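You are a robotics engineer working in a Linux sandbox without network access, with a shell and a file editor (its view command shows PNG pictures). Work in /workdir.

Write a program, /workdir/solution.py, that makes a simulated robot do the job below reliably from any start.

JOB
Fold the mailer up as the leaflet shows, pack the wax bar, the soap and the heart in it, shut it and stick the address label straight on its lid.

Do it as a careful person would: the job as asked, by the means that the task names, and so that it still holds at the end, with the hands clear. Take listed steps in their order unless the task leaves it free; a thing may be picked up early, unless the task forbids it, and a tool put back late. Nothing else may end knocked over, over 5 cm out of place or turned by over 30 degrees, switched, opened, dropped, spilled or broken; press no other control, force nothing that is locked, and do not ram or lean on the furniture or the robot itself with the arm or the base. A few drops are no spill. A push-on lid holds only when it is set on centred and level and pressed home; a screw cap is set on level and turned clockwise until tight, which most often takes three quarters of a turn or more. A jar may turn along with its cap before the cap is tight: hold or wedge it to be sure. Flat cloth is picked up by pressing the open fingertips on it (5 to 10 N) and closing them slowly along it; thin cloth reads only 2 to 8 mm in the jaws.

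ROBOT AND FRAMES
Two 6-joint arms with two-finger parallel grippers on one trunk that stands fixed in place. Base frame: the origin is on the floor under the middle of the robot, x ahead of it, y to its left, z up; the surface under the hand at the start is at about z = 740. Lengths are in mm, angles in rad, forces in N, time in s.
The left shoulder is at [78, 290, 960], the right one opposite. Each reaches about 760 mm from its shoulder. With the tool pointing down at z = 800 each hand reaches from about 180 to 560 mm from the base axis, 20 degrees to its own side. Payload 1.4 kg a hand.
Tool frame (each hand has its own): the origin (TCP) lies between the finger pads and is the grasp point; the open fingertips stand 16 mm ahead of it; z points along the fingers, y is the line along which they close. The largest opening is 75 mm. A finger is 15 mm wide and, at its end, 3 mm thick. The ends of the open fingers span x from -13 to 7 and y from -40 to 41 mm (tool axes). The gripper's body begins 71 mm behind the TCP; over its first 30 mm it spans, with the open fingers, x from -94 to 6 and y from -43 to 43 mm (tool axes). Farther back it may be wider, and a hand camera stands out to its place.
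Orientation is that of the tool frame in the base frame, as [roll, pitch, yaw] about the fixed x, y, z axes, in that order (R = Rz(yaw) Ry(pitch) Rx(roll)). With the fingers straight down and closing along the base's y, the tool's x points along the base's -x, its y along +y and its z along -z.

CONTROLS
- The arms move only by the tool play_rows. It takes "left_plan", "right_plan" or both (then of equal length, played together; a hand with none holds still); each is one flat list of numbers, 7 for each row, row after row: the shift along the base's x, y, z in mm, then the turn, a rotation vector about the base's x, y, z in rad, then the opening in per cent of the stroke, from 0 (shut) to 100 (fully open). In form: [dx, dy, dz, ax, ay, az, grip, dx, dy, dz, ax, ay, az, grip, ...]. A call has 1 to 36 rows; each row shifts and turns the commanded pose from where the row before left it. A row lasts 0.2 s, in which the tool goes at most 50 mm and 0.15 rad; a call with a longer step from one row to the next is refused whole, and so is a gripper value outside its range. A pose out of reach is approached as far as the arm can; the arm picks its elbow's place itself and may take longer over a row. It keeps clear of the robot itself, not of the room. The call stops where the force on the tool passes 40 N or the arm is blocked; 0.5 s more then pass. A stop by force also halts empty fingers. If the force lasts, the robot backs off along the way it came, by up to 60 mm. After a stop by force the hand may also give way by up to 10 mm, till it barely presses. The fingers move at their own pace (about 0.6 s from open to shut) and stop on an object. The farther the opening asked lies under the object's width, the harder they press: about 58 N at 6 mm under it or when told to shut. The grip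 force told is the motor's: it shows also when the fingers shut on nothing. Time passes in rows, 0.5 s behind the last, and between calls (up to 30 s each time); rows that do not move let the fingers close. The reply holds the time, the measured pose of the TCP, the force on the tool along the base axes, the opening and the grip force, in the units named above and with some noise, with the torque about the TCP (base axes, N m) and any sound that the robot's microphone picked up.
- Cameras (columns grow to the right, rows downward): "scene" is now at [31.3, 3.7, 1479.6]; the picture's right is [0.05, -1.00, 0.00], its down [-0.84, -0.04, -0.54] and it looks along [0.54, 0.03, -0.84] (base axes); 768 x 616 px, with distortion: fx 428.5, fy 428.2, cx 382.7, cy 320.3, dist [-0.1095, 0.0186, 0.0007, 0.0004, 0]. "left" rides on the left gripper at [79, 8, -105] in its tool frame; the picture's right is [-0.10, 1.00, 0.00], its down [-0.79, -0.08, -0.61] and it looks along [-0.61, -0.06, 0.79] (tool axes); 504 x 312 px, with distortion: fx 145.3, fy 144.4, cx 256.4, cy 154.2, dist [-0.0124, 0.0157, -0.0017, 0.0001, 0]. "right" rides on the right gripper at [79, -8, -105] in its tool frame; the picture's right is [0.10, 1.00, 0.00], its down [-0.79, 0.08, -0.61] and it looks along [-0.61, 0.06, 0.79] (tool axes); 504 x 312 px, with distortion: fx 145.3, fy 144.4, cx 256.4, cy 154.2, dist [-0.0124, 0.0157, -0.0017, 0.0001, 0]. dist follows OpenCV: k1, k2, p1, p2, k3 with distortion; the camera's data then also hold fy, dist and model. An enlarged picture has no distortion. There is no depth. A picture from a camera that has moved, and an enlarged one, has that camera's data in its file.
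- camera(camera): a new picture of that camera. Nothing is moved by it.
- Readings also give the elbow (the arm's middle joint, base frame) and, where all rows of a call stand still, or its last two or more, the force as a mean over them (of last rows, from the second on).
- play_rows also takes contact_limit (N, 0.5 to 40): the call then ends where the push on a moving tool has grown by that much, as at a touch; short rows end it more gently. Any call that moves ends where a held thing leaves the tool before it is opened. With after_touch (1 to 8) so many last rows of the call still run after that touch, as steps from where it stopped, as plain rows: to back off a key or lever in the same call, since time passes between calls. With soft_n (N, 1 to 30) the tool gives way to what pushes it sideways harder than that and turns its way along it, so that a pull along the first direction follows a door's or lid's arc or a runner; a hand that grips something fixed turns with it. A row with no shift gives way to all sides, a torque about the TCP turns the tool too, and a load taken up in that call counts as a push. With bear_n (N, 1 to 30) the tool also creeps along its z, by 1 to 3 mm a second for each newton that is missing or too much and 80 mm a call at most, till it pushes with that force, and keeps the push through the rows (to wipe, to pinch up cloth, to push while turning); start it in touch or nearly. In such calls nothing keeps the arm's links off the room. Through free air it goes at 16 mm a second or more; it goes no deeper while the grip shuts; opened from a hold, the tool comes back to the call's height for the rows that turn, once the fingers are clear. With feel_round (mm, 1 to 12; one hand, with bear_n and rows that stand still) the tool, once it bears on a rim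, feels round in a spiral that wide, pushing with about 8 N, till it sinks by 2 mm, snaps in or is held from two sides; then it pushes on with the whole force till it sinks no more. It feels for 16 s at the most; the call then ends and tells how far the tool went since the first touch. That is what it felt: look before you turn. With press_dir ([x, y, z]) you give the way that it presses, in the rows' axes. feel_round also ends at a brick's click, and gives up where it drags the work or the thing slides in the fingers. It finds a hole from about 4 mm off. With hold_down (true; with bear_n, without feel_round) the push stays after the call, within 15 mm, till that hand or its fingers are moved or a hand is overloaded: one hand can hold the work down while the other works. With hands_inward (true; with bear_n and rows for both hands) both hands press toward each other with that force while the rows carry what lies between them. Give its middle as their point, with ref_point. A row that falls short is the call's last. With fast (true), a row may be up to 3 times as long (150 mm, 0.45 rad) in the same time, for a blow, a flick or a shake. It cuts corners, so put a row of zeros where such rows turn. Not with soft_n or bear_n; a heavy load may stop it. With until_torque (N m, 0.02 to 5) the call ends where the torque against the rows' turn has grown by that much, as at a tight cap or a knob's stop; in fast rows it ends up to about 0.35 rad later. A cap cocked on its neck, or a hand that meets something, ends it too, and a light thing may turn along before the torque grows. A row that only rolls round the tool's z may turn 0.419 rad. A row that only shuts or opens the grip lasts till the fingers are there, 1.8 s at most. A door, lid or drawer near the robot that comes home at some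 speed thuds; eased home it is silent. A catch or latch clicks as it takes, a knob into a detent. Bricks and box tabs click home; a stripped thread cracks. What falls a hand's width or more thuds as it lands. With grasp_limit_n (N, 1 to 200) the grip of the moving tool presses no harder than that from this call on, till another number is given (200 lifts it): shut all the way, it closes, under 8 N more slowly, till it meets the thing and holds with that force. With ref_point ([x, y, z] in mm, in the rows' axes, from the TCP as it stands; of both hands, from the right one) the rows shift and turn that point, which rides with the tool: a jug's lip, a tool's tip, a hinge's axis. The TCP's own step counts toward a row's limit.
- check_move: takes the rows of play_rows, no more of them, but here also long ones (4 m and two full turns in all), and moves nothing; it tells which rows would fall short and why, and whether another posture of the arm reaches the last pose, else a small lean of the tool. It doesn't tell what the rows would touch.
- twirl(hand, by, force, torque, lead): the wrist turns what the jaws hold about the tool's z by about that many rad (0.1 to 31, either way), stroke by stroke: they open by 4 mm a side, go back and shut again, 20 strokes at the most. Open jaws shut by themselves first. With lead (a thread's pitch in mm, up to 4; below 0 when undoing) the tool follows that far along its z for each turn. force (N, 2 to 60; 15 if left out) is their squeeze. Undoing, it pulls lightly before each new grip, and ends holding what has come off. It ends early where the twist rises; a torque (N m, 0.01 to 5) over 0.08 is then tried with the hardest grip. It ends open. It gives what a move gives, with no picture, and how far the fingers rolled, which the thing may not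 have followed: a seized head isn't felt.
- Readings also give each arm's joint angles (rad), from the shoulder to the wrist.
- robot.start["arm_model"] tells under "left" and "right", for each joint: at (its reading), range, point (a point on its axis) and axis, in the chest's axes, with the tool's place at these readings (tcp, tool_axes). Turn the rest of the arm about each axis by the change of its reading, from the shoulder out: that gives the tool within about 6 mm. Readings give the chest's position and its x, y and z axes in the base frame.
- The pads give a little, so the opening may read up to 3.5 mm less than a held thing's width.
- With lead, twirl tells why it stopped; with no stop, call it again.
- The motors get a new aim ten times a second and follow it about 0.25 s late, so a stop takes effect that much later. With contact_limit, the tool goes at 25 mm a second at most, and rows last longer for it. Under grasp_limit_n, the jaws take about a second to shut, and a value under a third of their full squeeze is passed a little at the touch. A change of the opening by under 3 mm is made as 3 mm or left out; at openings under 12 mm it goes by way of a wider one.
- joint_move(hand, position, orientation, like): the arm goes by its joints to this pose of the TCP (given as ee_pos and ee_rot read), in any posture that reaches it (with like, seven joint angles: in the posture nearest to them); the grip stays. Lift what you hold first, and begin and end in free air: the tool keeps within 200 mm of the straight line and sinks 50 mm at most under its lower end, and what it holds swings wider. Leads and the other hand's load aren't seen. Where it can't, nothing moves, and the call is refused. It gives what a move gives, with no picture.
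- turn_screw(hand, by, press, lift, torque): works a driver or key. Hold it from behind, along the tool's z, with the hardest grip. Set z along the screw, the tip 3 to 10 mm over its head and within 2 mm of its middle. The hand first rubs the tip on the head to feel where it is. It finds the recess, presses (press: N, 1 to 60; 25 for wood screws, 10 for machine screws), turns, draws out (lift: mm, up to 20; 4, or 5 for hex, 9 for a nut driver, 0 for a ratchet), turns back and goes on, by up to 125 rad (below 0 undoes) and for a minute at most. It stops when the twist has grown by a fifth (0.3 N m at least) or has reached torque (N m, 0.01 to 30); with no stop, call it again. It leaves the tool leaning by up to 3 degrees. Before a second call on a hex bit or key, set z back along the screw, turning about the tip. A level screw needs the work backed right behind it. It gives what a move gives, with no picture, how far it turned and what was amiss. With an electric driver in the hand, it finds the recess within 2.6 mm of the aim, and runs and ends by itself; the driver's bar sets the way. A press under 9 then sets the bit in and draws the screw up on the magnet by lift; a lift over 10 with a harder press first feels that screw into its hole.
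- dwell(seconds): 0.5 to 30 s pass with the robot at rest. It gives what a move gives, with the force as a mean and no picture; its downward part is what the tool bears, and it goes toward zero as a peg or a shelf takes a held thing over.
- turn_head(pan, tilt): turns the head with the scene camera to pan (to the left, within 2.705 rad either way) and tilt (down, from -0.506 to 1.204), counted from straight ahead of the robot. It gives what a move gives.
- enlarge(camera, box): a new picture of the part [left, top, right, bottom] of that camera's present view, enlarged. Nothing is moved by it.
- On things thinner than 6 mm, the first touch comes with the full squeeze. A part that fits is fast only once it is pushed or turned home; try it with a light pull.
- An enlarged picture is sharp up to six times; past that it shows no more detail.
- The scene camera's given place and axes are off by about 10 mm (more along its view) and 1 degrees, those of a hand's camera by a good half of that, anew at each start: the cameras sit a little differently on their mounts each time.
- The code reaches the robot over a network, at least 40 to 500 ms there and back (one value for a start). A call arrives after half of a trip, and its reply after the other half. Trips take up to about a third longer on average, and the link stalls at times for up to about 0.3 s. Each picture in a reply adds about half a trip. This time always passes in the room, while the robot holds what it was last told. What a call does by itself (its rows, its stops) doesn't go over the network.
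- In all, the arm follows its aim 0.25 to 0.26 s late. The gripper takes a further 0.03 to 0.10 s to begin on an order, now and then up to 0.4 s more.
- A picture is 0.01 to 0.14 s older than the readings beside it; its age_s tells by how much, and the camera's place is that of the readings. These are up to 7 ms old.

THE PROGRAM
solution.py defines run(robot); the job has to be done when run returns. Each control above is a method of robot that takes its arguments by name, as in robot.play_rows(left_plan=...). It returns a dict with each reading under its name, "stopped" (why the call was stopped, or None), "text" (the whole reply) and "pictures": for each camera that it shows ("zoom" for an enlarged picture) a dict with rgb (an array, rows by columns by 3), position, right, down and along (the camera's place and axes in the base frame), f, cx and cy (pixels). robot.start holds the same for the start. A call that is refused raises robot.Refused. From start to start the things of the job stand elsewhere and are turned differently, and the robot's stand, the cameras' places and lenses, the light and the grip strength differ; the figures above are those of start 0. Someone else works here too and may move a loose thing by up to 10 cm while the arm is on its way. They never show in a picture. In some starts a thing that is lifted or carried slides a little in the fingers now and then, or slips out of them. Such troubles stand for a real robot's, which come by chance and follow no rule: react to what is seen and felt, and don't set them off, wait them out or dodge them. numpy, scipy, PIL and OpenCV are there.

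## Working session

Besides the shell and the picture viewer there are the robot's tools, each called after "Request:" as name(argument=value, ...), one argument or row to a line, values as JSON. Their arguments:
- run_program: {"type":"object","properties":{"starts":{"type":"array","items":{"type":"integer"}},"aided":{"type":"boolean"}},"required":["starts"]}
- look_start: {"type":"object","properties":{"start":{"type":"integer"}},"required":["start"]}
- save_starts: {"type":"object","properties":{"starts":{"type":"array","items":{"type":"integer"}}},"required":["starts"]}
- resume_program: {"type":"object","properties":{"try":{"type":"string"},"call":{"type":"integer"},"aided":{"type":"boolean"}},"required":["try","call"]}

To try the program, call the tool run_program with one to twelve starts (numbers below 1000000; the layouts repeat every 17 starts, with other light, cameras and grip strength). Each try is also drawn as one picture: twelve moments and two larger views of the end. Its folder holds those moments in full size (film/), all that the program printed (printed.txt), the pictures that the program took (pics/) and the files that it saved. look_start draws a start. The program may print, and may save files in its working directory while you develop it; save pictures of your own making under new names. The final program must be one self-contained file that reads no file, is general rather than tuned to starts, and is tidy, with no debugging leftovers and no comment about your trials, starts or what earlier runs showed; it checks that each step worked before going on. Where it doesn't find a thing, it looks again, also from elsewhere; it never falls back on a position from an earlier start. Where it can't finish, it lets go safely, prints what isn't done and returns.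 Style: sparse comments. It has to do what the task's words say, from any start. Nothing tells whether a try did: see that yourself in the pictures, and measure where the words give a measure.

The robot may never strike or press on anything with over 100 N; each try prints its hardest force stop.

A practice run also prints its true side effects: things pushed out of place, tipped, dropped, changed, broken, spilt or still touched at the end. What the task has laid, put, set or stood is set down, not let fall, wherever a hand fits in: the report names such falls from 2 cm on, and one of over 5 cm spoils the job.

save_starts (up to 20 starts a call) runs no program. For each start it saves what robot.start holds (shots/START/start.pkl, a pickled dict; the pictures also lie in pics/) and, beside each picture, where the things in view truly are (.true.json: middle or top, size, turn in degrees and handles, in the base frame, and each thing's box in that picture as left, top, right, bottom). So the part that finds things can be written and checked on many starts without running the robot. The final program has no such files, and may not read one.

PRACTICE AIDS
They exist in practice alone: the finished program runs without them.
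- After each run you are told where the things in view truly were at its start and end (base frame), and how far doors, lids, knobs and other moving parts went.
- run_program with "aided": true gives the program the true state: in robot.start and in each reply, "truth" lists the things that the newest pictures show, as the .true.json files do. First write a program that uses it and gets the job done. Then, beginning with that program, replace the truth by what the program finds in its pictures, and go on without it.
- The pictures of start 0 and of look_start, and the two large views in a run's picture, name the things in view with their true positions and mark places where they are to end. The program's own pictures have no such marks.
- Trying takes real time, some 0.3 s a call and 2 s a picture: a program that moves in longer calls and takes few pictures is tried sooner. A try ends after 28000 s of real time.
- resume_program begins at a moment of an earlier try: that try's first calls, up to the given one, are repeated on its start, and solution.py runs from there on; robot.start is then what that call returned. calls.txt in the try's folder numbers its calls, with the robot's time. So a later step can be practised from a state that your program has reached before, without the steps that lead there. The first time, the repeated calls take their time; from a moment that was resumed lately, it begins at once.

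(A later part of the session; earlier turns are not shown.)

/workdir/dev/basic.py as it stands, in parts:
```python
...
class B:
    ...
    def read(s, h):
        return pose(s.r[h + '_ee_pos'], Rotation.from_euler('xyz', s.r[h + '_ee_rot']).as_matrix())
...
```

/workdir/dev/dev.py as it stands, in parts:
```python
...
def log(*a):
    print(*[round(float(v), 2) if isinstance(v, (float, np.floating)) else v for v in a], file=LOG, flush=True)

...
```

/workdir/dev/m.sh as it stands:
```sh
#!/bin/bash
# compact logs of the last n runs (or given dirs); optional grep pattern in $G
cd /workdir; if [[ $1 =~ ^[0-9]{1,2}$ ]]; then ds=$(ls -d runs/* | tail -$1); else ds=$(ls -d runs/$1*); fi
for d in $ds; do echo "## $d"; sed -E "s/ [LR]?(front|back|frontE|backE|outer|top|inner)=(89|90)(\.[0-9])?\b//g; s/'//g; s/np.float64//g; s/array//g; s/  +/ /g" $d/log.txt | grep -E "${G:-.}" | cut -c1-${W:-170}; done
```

Request:
run_program(
  starts=[56,57,23,22,26,51],
  aided=true,
)

```text
start 56: the program ran to its end; ended at 359 s after 179 calls; force stops 0; side effects: none; picture: runs/083_start56/film.png
truly, at the start (base frame, mm): mailer middle [488.0, -163.0, 741.0], turned -131.0 degrees; wax bar middle [506.0, 145.0, 748.0], turned 171.0 degrees; mailer inside top [491.0, -166.0, 743.0], turned -131.0 degrees; soap middle [401.0, 175.0, 748.0], turned 46.0 degrees; heart middle [485.0, 307.0, 748.0], turned 180.0 degrees; address label middle [353.0, -499.0, 815.0], turned -85.0 degrees; mailer right front ear middle [341.0, -196.0, 741.0], turned to -0.0 degrees (shut 90.0, open 0.0); mailer right outer wall middle [403.0, -261.0, 741.0], turned to -0.0 degrees (shut 90.0, open 0.0); mailer right wall top middle [380.0, -287.0, 741.0], turned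 to 0.0 degrees (shut 90.0, open 0.0); mailer right inner wall middle [357.0, -313.0, 741.0], turned to 0.0 degrees (shut 90.0, open 0.0); mailer front wall middle [420.0, -104.0, 741.0], turned to 0.0 degrees (shut 90.0, open 0.0); mailer right back ear middle [476.0, -313.0, 741.0], turned to 0.0 degrees (shut 90.0, open 0.0); mailer back wall middle [556.0, -222.0, 741.0], turned to -0.0 degrees (shut 90.0, open 0.0); mailer left front ear middle [500.0, -13.0, 741.0], turned to -0.0 degrees (shut 90.0, open 0.0); mailer right lid wing middle [552.0, -364.0, 741.0], turned to 0.0 degrees (shut 90.0, open 0.0); label feeder middle [394.0, -495.0, 777.0], turned -85.0 degrees
truly, at the end (base frame, mm): mailer middle [439.0, 63.0, 741.0], turned -23.0 degrees; wax bar middle [468.0, 468.0, 748.0], turned -158.0 degrees; mailer inside top [440.0, 67.0, 743.0], turned -23.0 degrees; soap middle [566.0, 377.0, 748.0], turned 10.0 degrees; heart middle [569.0, 470.0, 748.0], turned 105.0 degrees; address label middle [353.0, -499.0, 815.0], turned -85.0 degrees; label feeder middle [394.0, -495.0, 777.0], turned -85.0 degrees; mailer left lid wing middle [367.0, 176.0, 861.0], turned to 0.0 degrees (shut 90.0, open 0.0); mailer left back ear middle [355.0, 174.0, 771.0], turned to -12.2 degrees (shut 90.0, open 0.0); mailer tuck flap middle [472.0, 143.0, 945.0], turned to -0.3 degrees (shut 90.0, open 0.0); mailer left inner wall middle [255.0, 141.0, 742.0], turned to 0.0 degrees (shut 90.0, open 0.0); mailer left wall top middle [287.0, 128.0, 742.0], turned to 0.2 degrees (shut 90.0, open 0.0); mailer lid middle [468.0, 133.0, 861.0], turned to 0.8 degrees (shut 90.0, open 0.0); mailer left outer wall middle [319.0, 114.0, 742.0], turned to 0.0 degrees (shut 90.0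, open 0.0); mailer back wall middle [463.0, 122.0, 773.0], turned to 81.8 degrees (shut 90.0, open 0.0)
truly, parts that move: mailer right front ear turns from 90 (shut) to 0 (open) degrees: -0 at the start, -1.1 to 0.1 on the way, -1.1 at the end; mailer right outer wall turns from 90 (shut) to 0 (open) degrees: -0 at the start, -0 to 0.4 on the way, 0 at the end; mailer right wall top turns from 90 (shut) to 0 (open) degrees: 0 at the start, 0 to 0.3 on the way, 0.3 at the end; mailer right inner wall turns from 90 (shut) to 0 (open) degrees: 0 at the start, 0 to 0.1 on the way, 0.1 at the end; mailer front wall turns from 90 (shut) to 0 (open) degrees: 0 at the start, 0 to 134.7 on the way, 78.2 at the end; mailer right back ear turns from 90 (shut) to 0 (open) degrees: 0 at the start, -16.8 to 0 on the way, -12.2 at the end; mailer back wall turns from 90 (shut) to 0 (open) degrees: -0 at the start, -0 to 149.4 on the way, 81.8 at the end; mailer left front ear turns from 90 (shut) to 0 (open) degrees: -0 at the start, -1.1 to 0.1 on the way, -1.1 at the end

start 57: the program ran to its end; ended at 392 s after 176 calls; force stops 0; side effects: none; picture: runs/083_start57/film.png
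truly, at the start (base frame, mm): mailer middle [511.0, -165.0, 741.0], turned -28.0 degrees; wax bar middle [430.0, 254.0, 748.0], turned -119.0 degrees; mailer inside top [512.0, -161.0, 743.0], turned -28.0 degrees; soap middle [452.0, 426.0, 748.0], turned 150.0 degrees; heart middle [585.0, 244.0, 748.0], turned 115.0 degrees; address label middle [503.0, -386.0, 815.0], turned -93.0 degrees; mailer left front ear middle [362.0, -187.0, 741.0], turned to -0.0 degrees (shut 90.0, open 0.0); mailer left outer wall middle [396.0, -104.0, 741.0], turned to -0.0 degrees (shut 90.0, open 0.0); mailer left wall top middle [365.0, -88.0, 741.0], turned to 0.0 degrees (shut 90.0, open 0.0); mailer left inner wall middle [334.0, -72.0, 741.0], turned to 0.0 degrees (shut 90.0, open 0.0); mailer front wall middle [469.0, -245.0, 741.0], turned to 0.0 degrees (shut 90.0, open 0.0); mailer left back ear middle [445.0, -29.0, 741.0], turned to 0.0 degrees (shut 90.0, open 0.0); mailer back wall middle [553.0, -84.0, 741.0], turned to -0.0 degrees (shut 90.0, open 0.0); mailer right front ear middle [576.0, -300.0, 741.0], turned to -0.0 degrees (shut 90.0, open 0.0); mailer left lid wing middle [497.0, 46.0, 741.0], turned to 0.0 degrees (shut 90.0, open 0.0); label feeder middle [544.0, -389.0, 777.0], turned -93.0 degrees
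truly, at the end (base frame, mm): mailer middle [426.0, 51.0, 741.0], turned -31.0 degrees; wax bar middle [573.0, 364.0, 748.0], turned -178.0 degrees; mailer inside top [428.0, 55.0, 743.0], turned -31.0 degrees; soap middle [567.0, 455.0, 748.0], turned -166.0 degrees; heart middle [387.0, 461.0, 748.0], turned 114.0 degrees; address label middle [503.0, -386.0, 815.0], turned -93.0 degrees; mailer left lid wing middle [372.0, 173.0, 861.0], turned to 0.0 degrees (shut 90.0, open 0.0); mailer left back ear middle [358.0, 171.0, 771.0], turned to -7.9 degrees (shut 90.0, open 0.0); label feeder middle [544.0, -389.0, 777.0], turned -93.0 degrees; mailer left inner wall middle [256.0, 155.0, 742.0], turned to -0.0 degrees (shut 90.0, open 0.0); mailer left wall top middle [286.0, 137.0, 742.0], turned to -0.0 degrees (shut 90.0, open 0.0); mailer tuck flap middle [471.0, 125.0, 945.0], turned to 1.4 degrees (shut 90.0, open 0.0); mailer left outer wall middle [315.0, 119.0, 742.0], turned to 0.0 degrees (shut 90.0, open 0.0); mailer lid middle [466.0, 116.0, 861.0], turned to 0.9 degrees (shut 90.0, open 0.0); mailer left front ear middle [289.0, 58.0, 771.0], turned to -1.3 degrees (shut 90.0, open 0.0)
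truly, parts that move: mailer left front ear turns from 90 (shut) to 0 (open) degrees: -0 at the start, -2.5 to 0.1 on the way, -1.3 at the end; mailer left outer wall turns from 90 (shut) to 0 (open) degrees: -0 at the start, -0 to 1.6 on the way, 0 at the end; mailer left wall top turns from 90 (shut) to 0 (open) degrees: 0 at the start, 0 to 0 on the way, -0 at the end; mailer left inner wall turns from 90 (shut) to 0 (open) degrees: 0 at the start, 0 to 0 on the way, -0 at the end; mailer front wall turns from 90 (shut) to 0 (open) degrees: 0 at the start, 0 to 135.6 on the way, 79.2 at the end; mailer left back ear turns from 90 (shut) to 0 (open) degrees: 0 at the start, -27 to 0 on the way, -7.9 at the end; mailer back wall turns from 90 (shut) to 0 (open) degrees: -0 at the start, -0 to 146.2 on the way, 81.5 at the end; mailer right front ear turns from 90 (shut) to 0 (open) degrees: -0 at the start, -2.5 to 0.1 on the way, -1.3 at the end
Trouble: the back wall doesn't stay up

start 23: the program ran to its end; ended at 375 s after 167 calls; force stops 0; side effects: none; picture: runs/083_start23/film.png
truly, at the start (base frame, mm): mailer middle [511.0, -165.0, 741.0], turned -28.0 degrees; wax bar middle [430.0, 254.0, 748.0], turned -119.0 degrees; mailer inside top [512.0, -161.0, 743.0], turned -28.0 degrees; soap middle [452.0, 426.0, 748.0], turned 150.0 degrees; heart middle [585.0, 244.0, 748.0], turned 115.0 degrees; address label middle [503.0, -386.0, 815.0], turned -93.0 degrees; label feeder middle [544.0, -389.0, 777.0], turned -93.0 degrees; mailer front wall middle [469.0, -244.0, 741.0], turned to 0.0 degrees (shut 90.0, open 0.0); mailer right front ear middle [576.0, -300.0, 741.0], turned to -0.0 degrees (shut 90.0, open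 0.0); mailer left front ear middle [362.0, -187.0, 741.0], turned to -0.0 degrees (shut 90.0, open 0.0)
truly, at the end (base frame, mm): mailer middle [438.0, 46.0, 741.0], turned -25.0 degrees; wax bar middle [572.0, 361.0, 748.0], turned -172.0 degrees; mailer inside top [440.0, 50.0, 743.0], turned -25.0 degrees; soap middle [565.0, 452.0, 748.0], turned -162.0 degrees; heart middle [391.0, 458.0, 748.0], turned 116.0 degrees; address label middle [503.0, -386.0, 815.0], turned -93.0 degrees; mailer left lid wing middle [369.0, 160.0, 862.0], turned to 0.0 degrees (shut 90.0, open 0.0); mailer left back ear middle [357.0, 159.0, 771.0], turned to -12.7 degrees (shut 90.0, open 0.0); label feeder middle [544.0, -389.0, 777.0], turned -93.0 degrees; mailer tuck flap middle [473.0, 124.0, 946.0], turned to -0.1 degrees (shut 90.0, open 0.0); mailer left inner wall middle [257.0, 129.0, 742.0], turned to 0.0 degrees (shut 90.0, open 0.0); mailer left wall top middle [288.0, 115.0, 742.0], turned to 0.0 degrees (shut 90.0, open 0.0); mailer lid middle [469.0, 114.0, 861.0], turned to 0.5 degrees (shut 90.0, open 0.0); mailer left outer wall middle [320.0, 100.0, 742.0], turned to 0.0 degrees (shut 90.0, open 0.0); mailer back wall middle [464.0, 104.0, 773.0], turned to 82.3 degrees (shut 90.0, open 0.0)
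truly, parts that move: mailer front wall turns from 90 (shut) to 0 (open) degrees: 0 at the start, 0 to 137.1 on the way, 80.2 at the end; mailer right front ear turns from 90 (shut) to 0 (open) degrees: -0 at the start, -4.7 to -0 on the way, -1.1 at the end; mailer left front ear turns from 90 (shut) to 0 (open) degrees: -0 at the start, -4.7 to 0.1 on the way, -1.1 at the end; mailer left outer wall turns from 90 (shut) to 0 (open) degrees: -0 at the start, -0 to 0.7 on the way, 0 at the end; mailer left back ear turns from 90 (shut) to 0 (open) degrees: 0 at the start, -38.1 to 0 on the way, -12.7 at the end; mailer left lid wing turns from 90 (shut) to 0 (open) degrees: 0 at the start, 0 to 0 on the way, 0 at the end; mailer left wall top turns from 90 (shut) to 0 (open) degrees: 0 at the start, 0 to 0 on the way, 0 at the end; mailer left inner wall turns from 90 (shut) to 0 (open) degrees: 0 at the start, 0 to 0 on the way, 0 at the end

start 22: the program ran to its end; ended at 393 s after 178 calls; force stops 0; side effects: none; picture: runs/083_start22/film.png
truly, at the start (base frame, mm): mailer middle [488.0, -163.0, 741.0], turned -131.0 degrees; wax bar middle [506.0, 145.0, 748.0], turned 171.0 degrees; mailer inside top [491.0, -166.0, 743.0], turned -131.0 degrees; soap middle [401.0, 175.0, 748.0], turned 46.0 degrees; heart middle [485.0, 307.0, 748.0], turned 180.0 degrees; address label middle [353.0, -499.0, 815.0], turned -85.0 degrees; mailer right front ear middle [341.0, -196.0, 741.0], turned to -0.0 degrees (shut 90.0, open 0.0); mailer front wall middle [420.0, -104.0, 741.0], turned to 0.0 degrees (shut 90.0, open 0.0); mailer right outer wall middle [403.0, -261.0, 741.0], turned to -0.0 degrees (shut 90.0, open 0.0); mailer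 right wall top middle [380.0, -287.0, 741.0], turned to 0.0 degrees (shut 90.0, open 0.0); mailer right inner wall middle [357.0, -313.0, 741.0], turned to 0.0 degrees (shut 90.0, open 0.0); mailer right back ear middle [476.0, -313.0, 741.0], turned to 0.0 degrees (shut 90.0, open 0.0); mailer back wall middle [556.0, -222.0, 741.0], turned to -0.0 degrees (shut 90.0, open 0.0); mailer left front ear middle [500.0, -13.0, 741.0], turned to -0.0 degrees (shut 90.0, open 0.0); mailer left outer wall middle [573.0, -65.0, 741.0], turned to -0.0 degrees (shut 90.0, open 0.0); mailer left wall top middle [596.0, -38.0, 741.0], turned to 0.0 degrees (shut 90.0, open 0.0)
truly, at the end (base frame, mm): mailer middle [444.0, 60.0, 741.0], turned -23.0 degrees; wax bar middle [468.0, 468.0, 748.0], turned -158.0 degrees; mailer inside top [445.0, 63.0, 743.0], turned -23.0 degrees; soap middle [568.0, 379.0, 748.0], turned 9.0 degrees; heart middle [568.0, 473.0, 748.0], turned 107.0 degrees; address label middle [353.0, -499.0, 815.0], turned -85.0 degrees; label feeder middle [394.0, -495.0, 777.0], turned -85.0 degrees; mailer left lid wing middle [370.0, 170.0, 862.0], turned to 0.0 degrees (shut 90.0, open 0.0); mailer left back ear middle [360.0, 170.0, 771.0], turned to -15.7 degrees (shut 90.0, open 0.0); mailer left inner wall middle [260.0, 136.0, 742.0], turned to 0.1 degrees (shut 90.0, open 0.0); mailer tuck flap middle [476.0, 136.0, 946.0], turned to -0.5 degrees (shut 90.0, open 0.0); mailer left wall top middle [292.0, 123.0, 742.0], turned to 0.5 degrees (shut 90.0, open 0.0); mailer lid middle [472.0, 127.0, 861.0], turned to 0.2 degrees (shut 90.0, open 0.0); mailer left outer wall middle [324.0, 110.0, 742.0], turned to 0.0 degrees (shut 90.0, open 0.0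)
truly, parts that move: mailer right front ear turns from 90 (shut) to 0 (open) degrees: -0 at the start, -2.3 to 0.1 on the way, -1.3 at the end; mailer front wall turns from 90 (shut) to 0 (open) degrees: 0 at the start, 0 to 135.5 on the way, 79.4 at the end; mailer right outer wall turns from 90 (shut) to 0 (open) degrees: -0 at the start, -0 to 0.3 on the way, 0 at the end; mailer right wall top turns from 90 (shut) to 0 (open) degrees: 0 at the start, 0 to 0.3 on the way, 0.2 at the end; mailer right inner wall turns from 90 (shut) to 0 (open) degrees: 0 at the start, 0 to 0.1 on the way, 0.1 at the end; mailer right back ear turns from 90 (shut) to 0 (open) degrees: 0 at the start, -44.6 to 0 on the way, -15.7 at the end; mailer back wall turns from 90 (shut) to 0 (open) degrees: -0 at the start, -0 to 151.1 on the way, 83.2 at the end; mailer left front ear turns from 90 (shut) to 0 (open) degrees: -0 at the start, -2.3 to 0.1 on the way, -1.3 at the end

start 26: the program ran to its end; ended at 308 s after 164 calls; force stops 0; side effects: none; picture: runs/083_start26/film.png
truly, at the start (base frame, mm): mailer middle [396.0, -49.0, 741.0], turned -78.0 degrees; wax bar middle [411.0, 388.0, 748.0], turned -70.0 degrees; mailer inside top [400.0, -48.0, 743.0], turned -78.0 degrees; soap middle [561.0, 380.0, 748.0], turned -51.0 degrees; heart middle [442.0, 232.0, 748.0], turned -10.0 degrees; address label middle [577.0, -362.0, 815.0], turned -81.0 degrees; mailer front wall middle [307.0, -67.0, 741.0], turned to 0.0 degrees (shut 90.0, open 0.0); mailer right front ear middle [334.0, -186.0, 741.0], turned to -0.0 degrees (shut 90.0, open 0.0); mailer right outer wall middle [423.0, -176.0, 741.0], turned to -0.0 degrees (shut 90.0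, open 0.0); mailer left inner wall middle [354.0, 146.0, 741.0], turned to 0.0 degrees (shut 90.0, open 0.0); mailer right wall top middle [430.0, -210.0, 741.0], turned to 0.0 degrees (shut 90.0, open 0.0); mailer left front ear middle [283.0, 51.0, 741.0], turned to -0.0 degrees (shut 90.0, open 0.0); mailer left wall top middle [361.0, 113.0, 741.0], turned to 0.0 degrees (shut 90.0, open 0.0); mailer back wall middle [484.0, -30.0, 741.0], turned to -0.0 degrees (shut 90.0, open 0.0); mailer left outer wall middle [368.0, 79.0, 741.0], turned to -0.0 degrees (shut 90.0, open 0.0); mailer right inner wall middle [437.0, -243.0, 741.0], turned to 0.0 degrees (shut 90.0, open 0.0)
truly, at the end (base frame, mm): mailer middle [438.0, 53.0, 741.0], turned -24.0 degrees; wax bar middle [473.0, 458.0, 748.0], turned 22.0 degrees; mailer inside top [440.0, 57.0, 743.0], turned -24.0 degrees; soap middle [561.0, 380.0, 748.0], turned -51.0 degrees; heart middle [382.0, 462.0, 748.0], turned 119.0 degrees; address label middle [577.0, -362.0, 815.0], turned -81.0 degrees; mailer left lid wing middle [369.0, 168.0, 861.0], turned to 0.0 degrees (shut 90.0, open 0.0); mailer left back ear middle [357.0, 166.0, 770.0], turned to -13.7 degrees (shut 90.0, open 0.0); mailer tuck flap middle [474.0, 133.0, 945.0], turned to -0.2 degrees (shut 90.0, open 0.0); mailer left inner wall middle [257.0, 136.0, 742.0], turned to 0.0 degrees (shut 90.0, open 0.0); mailer left wall top middle [288.0, 122.0, 742.0], turned to 0.1 degrees (shut 90.0, open 0.0); mailer lid middle [469.0, 122.0, 861.0], turned to 0.4 degrees (shut 90.0, open 0.0); mailer left outer wall middle [320.0, 107.0, 742.0], turned to 0.0 degrees (shut 90.0, open 0.0); label feeder middle [617.0, -355.0, 777.0], turned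 -81.0 degrees
truly, parts that move: mailer front wall turns from 90 (shut) to 0 (open) degrees: 0 at the start, 0 to 134.8 on the way, 77.8 at the end; mailer right front ear turns from 90 (shut) to 0 (open) degrees: -0 at the start, -1.1 to -0 on the way, -1.1 at the end; mailer right outer wall turns from 90 (shut) to 0 (open) degrees: -0 at the start, -0 to -0 on the way, 0 at the end; mailer left inner wall turns from 90 (shut) to 0 (open) degrees: 0 at the start, 0 to 0 on the way, 0 at the end; mailer right wall top turns from 90 (shut) to 0 (open) degrees: 0 at the start, 0 to 0.1 on the way, 0.1 at the end; mailer left front ear turns from 90 (shut) to 0 (open) degrees: -0 at the start, -1.1 to 0.1 on the way, -1.1 at the end; mailer left wall top turns from 90 (shut) to 0 (open) degrees: 0 at the start, 0 to 0.1 on the way, 0.1 at the end; mailer back wall turns from 90 (shut) to 0 (open) degrees: -0 at the start, -0 to 150.5 on the way, 81.7 at the end

start 51: the program ran to its end; ended at 304 s after 151 calls; force stops 0; side effects: none; picture: runs/083_start51/film.png
truly, at the start (base frame, mm): mailer middle [479.0, -118.0, 741.0], turned -10.0 degrees; wax bar middle [322.0, 362.0, 748.0], turned 64.0 degrees; mailer inside top [480.0, -114.0, 743.0], turned -10.0 degrees; soap middle [368.0, 249.0, 748.0], turned 149.0 degrees; heart middle [612.0, 395.0, 748.0], turned 148.0 degrees; address label middle [460.0, -385.0, 815.0], turned -90.0 degrees; mailer left lid wing middle [402.0, 79.0, 741.0], turned to 0.0 degrees (shut 90.0, open 0.0); mailer left back ear middle [376.0, -9.0, 741.0], turned to 0.0 degrees (shut 90.0, open 0.0); mailer lid middle [511.0, 59.0, 741.0], turned to -0.0 degrees (shut 90.0, open 0.0); mailer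 left inner wall middle [283.0, -83.0, 741.0], turned to 0.0 degrees (shut 90.0, open 0.0); mailer tuck flap middle [526.0, 142.0, 741.0], turned to -0.0 degrees (shut 90.0, open 0.0); mailer left wall top middle [317.0, -89.0, 741.0], turned to 0.0 degrees (shut 90.0, open 0.0); mailer left outer wall middle [351.0, -95.0, 741.0], turned to -0.0 degrees (shut 90.0, open 0.0); mailer back wall middle [495.0, -29.0, 741.0], turned to -0.0 degrees (shut 90.0, open 0.0); label feeder middle [501.0, -385.0, 777.0], turned -90.0 degrees; mailer left front ear middle [344.0, -184.0, 741.0], turned to -0.0 degrees (shut 90.0, open 0.0)
truly, at the end (base frame, mm): mailer middle [436.0, 45.0, 741.0], turned -25.0 degrees; wax bar middle [481.0, 446.0, 748.0], turned 20.0 degrees; mailer inside top [437.0, 48.0, 743.0], turned -25.0 degrees; soap middle [378.0, 446.0, 748.0], turned -152.0 degrees; heart middle [612.0, 395.0, 748.0], turned 148.0 degrees; address label middle [460.0, -385.0, 815.0], turned -90.0 degrees; mailer left lid wing middle [365.0, 155.0, 862.0], turned to 0.0 degrees (shut 90.0, open 0.0); label feeder middle [501.0, -385.0, 777.0], turned -90.0 degrees; mailer left back ear middle [356.0, 159.0, 771.0], turned to -19.4 degrees (shut 90.0, open 0.0); mailer left inner wall middle [255.0, 128.0, 742.0], turned to -0.0 degrees (shut 90.0, open 0.0); mailer tuck flap middle [468.0, 116.0, 946.0], turned to -0.8 degrees (shut 90.0, open 0.0); mailer left wall top middle [286.0, 113.0, 742.0], turned to -0.0 degrees (shut 90.0, open 0.0); mailer lid middle [465.0, 109.0, 861.0], turned to 0.2 degrees (shut 90.0, open 0.0); mailer left outer wall middle [317.0, 99.0, 742.0], turned to 0.0 degrees (shut 90.0, open 0.0); mailer back wall middle [461.0, 101.0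, 773.0], turned to 84.5 degrees (shut 90.0, open 0.0)
truly, parts that move: mailer left lid wing turns from 90 (shut) to 0 (open) degrees: 0 at the start, 0 to 0 on the way, 0 at the end; mailer left back ear turns from 90 (shut) to 0 (open) degrees: 0 at the start, -52 to 0 on the way, -19.4 at the end; mailer lid turns from 90 (shut) to 0 (open) degrees: -0 at the start, -7.5 to 11.8 on the way, 0.2 at the end; mailer left inner wall turns from 90 (shut) to 0 (open) degrees: 0 at the start, 0 to 0 on the way, -0 at the end; mailer tuck flap turns from 90 (shut) to 0 (open) degrees: -0 at the start, -1.2 to 3.5 on the way, -0.8 at the end; mailer left wall top turns from 90 (shut) to 0 (open) degrees: 0 at the start, 0 to 0 on the way, -0 at the end; mailer left outer wall turns from 90 (shut) to 0 (open) degrees: -0 at the start, -0 to 0.7 on the way, 0 at the end; mailer back wall turns from 90 (shut) to 0 (open) degrees: -0 at the start, -0 to 153.2 on the way, 84.5 at the end
```

```bash
cd /workdir; for s in 56 57 23 22 26 51; do echo "# $s"; grep -E ' (table|edge|rolled|under) ' runs/083_start$s/log.txt | cut -c1-75 | sed -E 's/ +/ /g' | paste - - - - | sed -E 's/ g0.0//g; s/e\[[^]]*\]//g' ; python3 - $s <<'EOF'
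import re,sys,math
t=open(f'runs/083_start{sys.argv[1]}/log.txt').read().split('==== 2')[1]
o=[];a=None
for l in t.split('\n'):
    if ' fold ' in l:
        m=re.search(r'front=(\d+)',l); a=m[1] if m else a
        x,y,z=map(float,re.search(r'R\[([^\]]*)\]',l)[1].split())
        o.append(f"{a}/{math.degrees(math.atan2(z-1.35,-(y+59))):.0f}/r{math.hypot(y+59,z-1.35):.0f}")
print(' '.join(o))
EOF
done; G='look|RETRY|over' dev/m.sh 083_start57
```

```text
# 56
120 table L[-32.5 303.1 -0.5]  f[ 0.1 -0.4 -0.5]	122 edge L[-31.7 296.5 0.8]  f[ 0. -3. -0.1]	123 rolled L[-29.5 279.1 22.4]  f[ 0.3 -2.8 0. ]	124 under L[-27.9 260.6 75.1]  f[ 1.3 -2.6 0.2]
15/2/r53 44/38/r46 51/47/r46 55/51/r45 63/60/r45 72/70/r45 78/77/r44 82/81/r40 87/85/r34 96/96/r32 114/115/r44 123/125/r43 135/137/r45
# 57
103 table L[-31.2 302.6 1.5]  f[ 0.3 0.1 -2.1]	105 edge L[-30.9 292.2 2.4]  f[ 0.4 -1.8 -1.9]	106 rolled L[-31.5 289.2 17.5]  f[ 0.6 -6.7 -0.4]	107 under L[-25.3 262.7 78.1]  f[ 2.1 -4.3 -0.8]
21/6/r50 46/42/r43 49/45/r44 56/53/r44 64/62/r45 71/70/r45 79/78/r43 81/80/r39 84/83/r33 99/99/r35 115/115/r45 124/125/r46 136/136/r47
# 23
101 table L[-30.9 303.1 1.5]  f[ 0.1 -0.1 -1.9]	103 edge L[-31. 295.9 2.4]  f[ 0.3 -2.7 -1.5]	104 rolled L[-29.1 271.7 28.8]  f[-0.1 -0.4 -0. ]	105 under L[-30.4 254.6 79.9]  f[0.5 0. 0.1]
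108 table L[-32.1 301. 1.7]  f[ 0.1 0.1 -1.8]	110 edge L[-31.4 295.9 2.5]  f[ 0.3 -3. -1.1]	111 rolled L[-28.9 279.5 21.6]  f[ 0.2 -2.9 0.7]	112 under L[-27.4 258.4 75.4]  f[-0.2 -0.6 1.2]
21/8/r48 42/38/r45 48/44/r45 53/49/r45 63/59/r44 71/67/r44 79/76/r44 86/84/r41 92/88/r37 103/101/r39 116/114/r42 127/124/r42 136/134/r42
# 22
119 table L[-30.5 300.6 0. ]  f[-0.1 0.1 -1.2]	121 edge L[-30.8 296.9 0.4]  f[ 0. -3.4 -0. ]	122 rolled L[-28.6 277.7 22.1]  f[-0.3 -2. 0.8]	123 under L[-26.5 259.6 75.7]  f[-1.2 -0.9 0.6]
24/10/r50 43/35/r45 48/42/r44 55/49/r43 64/57/r43 72/67/r42 80/76/r42 86/83/r41 94/90/r38 105/103/r40 116/115/r41 124/124/r41 135/136/r41
# 26
105 table L[-31.5 301.8 0. ]  f[ 0.2 -0. -1.5]	107 edge L[-30.7 295.2 1.7]  f[ 0.4 -2.7 -1.3]	108 rolled L[-26.7 277.7 22.6]  f[-0.4 -2.1 0.5]	109 under L[-24.9 259. 75. ]  f[-1.7 0.3 1.2]
15/-1/r53 42/34/r46 54/46/r44 60/53/r43 68/62/r44 75/69/r43 81/77/r42 87/83/r41 91/88/r35 103/101/r36 116/115/r44 125/125/r44 135/136/r45
# 51
92 table L[-31. 302.3 2.6]  f[ 0.2 0.3 -2.6]	94 edge L[-30.7 298.6 3.6]  f[-0. -3.1 -1.5]	95 rolled L[-27.5 278. 24.7]  f[-0.3 -2.8 0.1]	96 under L[-27.4 260.9 77.2]  f[ 0.5 -3.1 -0.2]
23/13/r49 37/30/r47 43/39/r45 54/49/r44 62/57/r43 72/69/r43 81/77/r42 89/85/r41 93/89/r36 107/104/r40 117/114/r43 129/125/r42 135/132/r42
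## runs/083_start57
look 0.95 [392.9 -8.3 -0.7] back=11.2 lid=13.4 tuck=3.4 tuck flap=4 lid=11 back=12 @=(399, -12, 742, -1, 0)
112 over L[-29.4 26.4 27.2] e[0.6 7.3 4.9] f[ -0.1 -6.5 -13.5] g0.0
look 0.93 [392.6 -8.3 -0.7] back=81.4 LbackE=-4.0 RbackE=-4.1 tuck flap=1 lid=1 LbackE=-4 @=(399, -13, 741, -1, 0)
RETRY the back wall doesnt stay up
look 0.94 [392.6 -8.3 -0.7] back=81.4 LbackE=-4.0 RbackE=-4.1 
look 0.95 [392.5 -8.3 -0.7] back=81.4 LbackE=-4.0 RbackE=-4.1 back=80
126 over L[-32.1 19.6 28.9] e[-2.1 1.6 8.8] f[ 0.6 -5.7 -15. ] g0.0
look 0.96 [392.6 -8.3 -0.7] back=86.3 LbackE=-11.4 RbackE=-10.9 LbackE=-12 @=(399, -13, 741, -2, 0)
look 0.93 [392.6 -8.4 -0.8] back=86.3 LbackE=-11.4 RbackE=-10.9 back=86 RbackE=-12
look 0.82 [420.6 52.6 -29.3] front=12.3 back=82.9 LbackE=-11.4 RbackE=-10.9 front=14 back=82 LbackE=-8 @=(427, 48, 741, -30, 0)
171 over L[-31.3 6.1 3.6] e[-7.7 -3.1 1.6] f[ 0.8 0.1 -25. ] g15.2 R[-33.6 -25.4 34.3] e[1.4 2.5 3.1] f[-0.2 5.1 -5.9] g0.0
look 0.95 [419.4 55.8 -30.5] front=78.8 back=82.7 LbackE=-11.4 RbackE=-10.9 
```

```bash
cd /workdir; python3 - <<'EOF'
import re,glob
for d in sorted(glob.glob('runs/078_*')+glob.glob('runs/082_*')):
    t=open(d+'/log.txt').read(); out=[]
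    for k in (5,6):
        if f'==== {k} ' not in t: continue
        s=t.split(f'==== {k} ')[1].split('==== ')[0].split('\n'); o=[]
        for l in s:
            if 'click' in l: o.append('*')
            m=re.match(r'\d+ (shut|light|down) ',l)
            if m and not (m[1]=='down' and l.endswith('g0.0')):
                z=re.search(r'[LR]\[ *([^\]]*)\]',l)[1].split()[2]
                tp=re.search(r'top=(\d+)',l)
                o.append(f"{m[1][0]}{l.split('g')[-1]}/z{float(z):.0f}"+(f"/t{tp[1]}" if tp else ''))
        out.append(' '.join(o))
    print(d[5:8]+d[14:],' | '.join(out))
EOF
```

```text
07817 s8.7/z15/t76 * l9.0/z15 d9.0/z12/t81 | s8.7/z18/t71 l9.0/z18/t72 * d9.0/z16/t81
07820 s8.8/z16/t77 * l9.0/z17 d9.0/z14 | d0.7/z6/t4 s8.8/z15/t76 * l9.2/z16 d8.8/z12
07822 s9.0/z16/t72 l8.7/z16 * d9.3/z3/t82 | s9.0/z23/t77 * l9.0/z20 d9.0/z19
07823 s8.8/z20/t70 l11.2/z20 d9.2/z7/t74 * | s8.7/z19/t70 l8.8/z17/t72 * d9.0/z15/t81
07826 s8.8/z19/t72 l9.0/z20 * d9.0/z11/t81 | d0.7/z8/t5 s8.8/z14/t78 * l9.3/z16 d9.3/z4/t82
07827 s8.6/z15/t69 l11.5/z18 d11.3/z4 s8.6/z12/t71 l8.4/z14 * d9.4/z4/t80 | s8.6/z20/t70 l8.9/z18/t74 * d9.1/z17/t81
07830 s8.6/z17/t72 * l9.0/z17 d9.0/z16/t81 | s9.0/z21/t76 * l9.0/z19 d9.0/z18/t82
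07836 s8.7/z20/t70 l8.7/z21 * d9.1/z20/t82 | s8.7/z21/t78 * l9.1/z16 d9.1/z16
07838 s8.6/z15/t71 l9.0/z17 * d9.0/z15/t80 | s8.6/z22/t74 * l9.0/z20 d9.3/z5/t82
07845 
07849 s8.7/z16/t75 * l9.1/z16 d9.1/z5/t82 | s8.7/z13/t80 * l9.1/z14/t82 d9.1/z8
07850 s8.5/z18/t70 l8.8/z18 * d8.8/z16/t81 | s8.5/z19/t70 l8.8/z20/t74 * d8.8/z16/t80
08251 s8.9/z18 * l9.3/z20 d9.3/z7 | s8.8/z17 * l8.8/z16 d9.3/z5
08252 s8.8/z15 l9.3/z16 * d9.4/z4 | s8.5/z18 * l9.0/z16 d8.8/z13
08253 s8.6/z19 l9.1/z19 * d9.1/z19 | s8.6/z19 * l9.1/z17 d9.1/z16
08254 s9.0/z15 l9.0/z17 * d9.3/z4 | s8.6/z18 * l9.0/z17 d9.0/z9
08255 s8.9/z20 * l9.1/z20 d9.1/z20 | s8.6/z18 * l8.6/z16 d9.4/z5
08256 
08257 d0.4/z10 s8.9/z21 l12.6/z22 d8.9/z8 s8.9/z19 l9.6/z22 d9.2/z16 * | s8.9/z20 * l9.2/z21 d8.9/z19
08258 d0.2/z5 s8.8/z16 * l9.0/z17 d9.0/z17 | s8.8/z20 * l9.2/z18 d9.2/z4
08259 s8.7/z15 l9.3/z16 * d9.3/z5 | s9.0/z21 * l9.3/z19 d9.3/z4
08260 s8.8/z19 l9.2/z21 * d9.2/z4 | d0.2/z8 s8.6/z17 * l9.0/z18 d9.0/z16
08261 s8.7/z16 l11.5/z17 d11.5/z3 | s8.7/z17 * l9.0/z15 d9.3/z13
08262 s8.6/z20 * l8.9/z20 d9.2/z5 | s8.9/z22 * l9.2/z20 d9.5/z6
```

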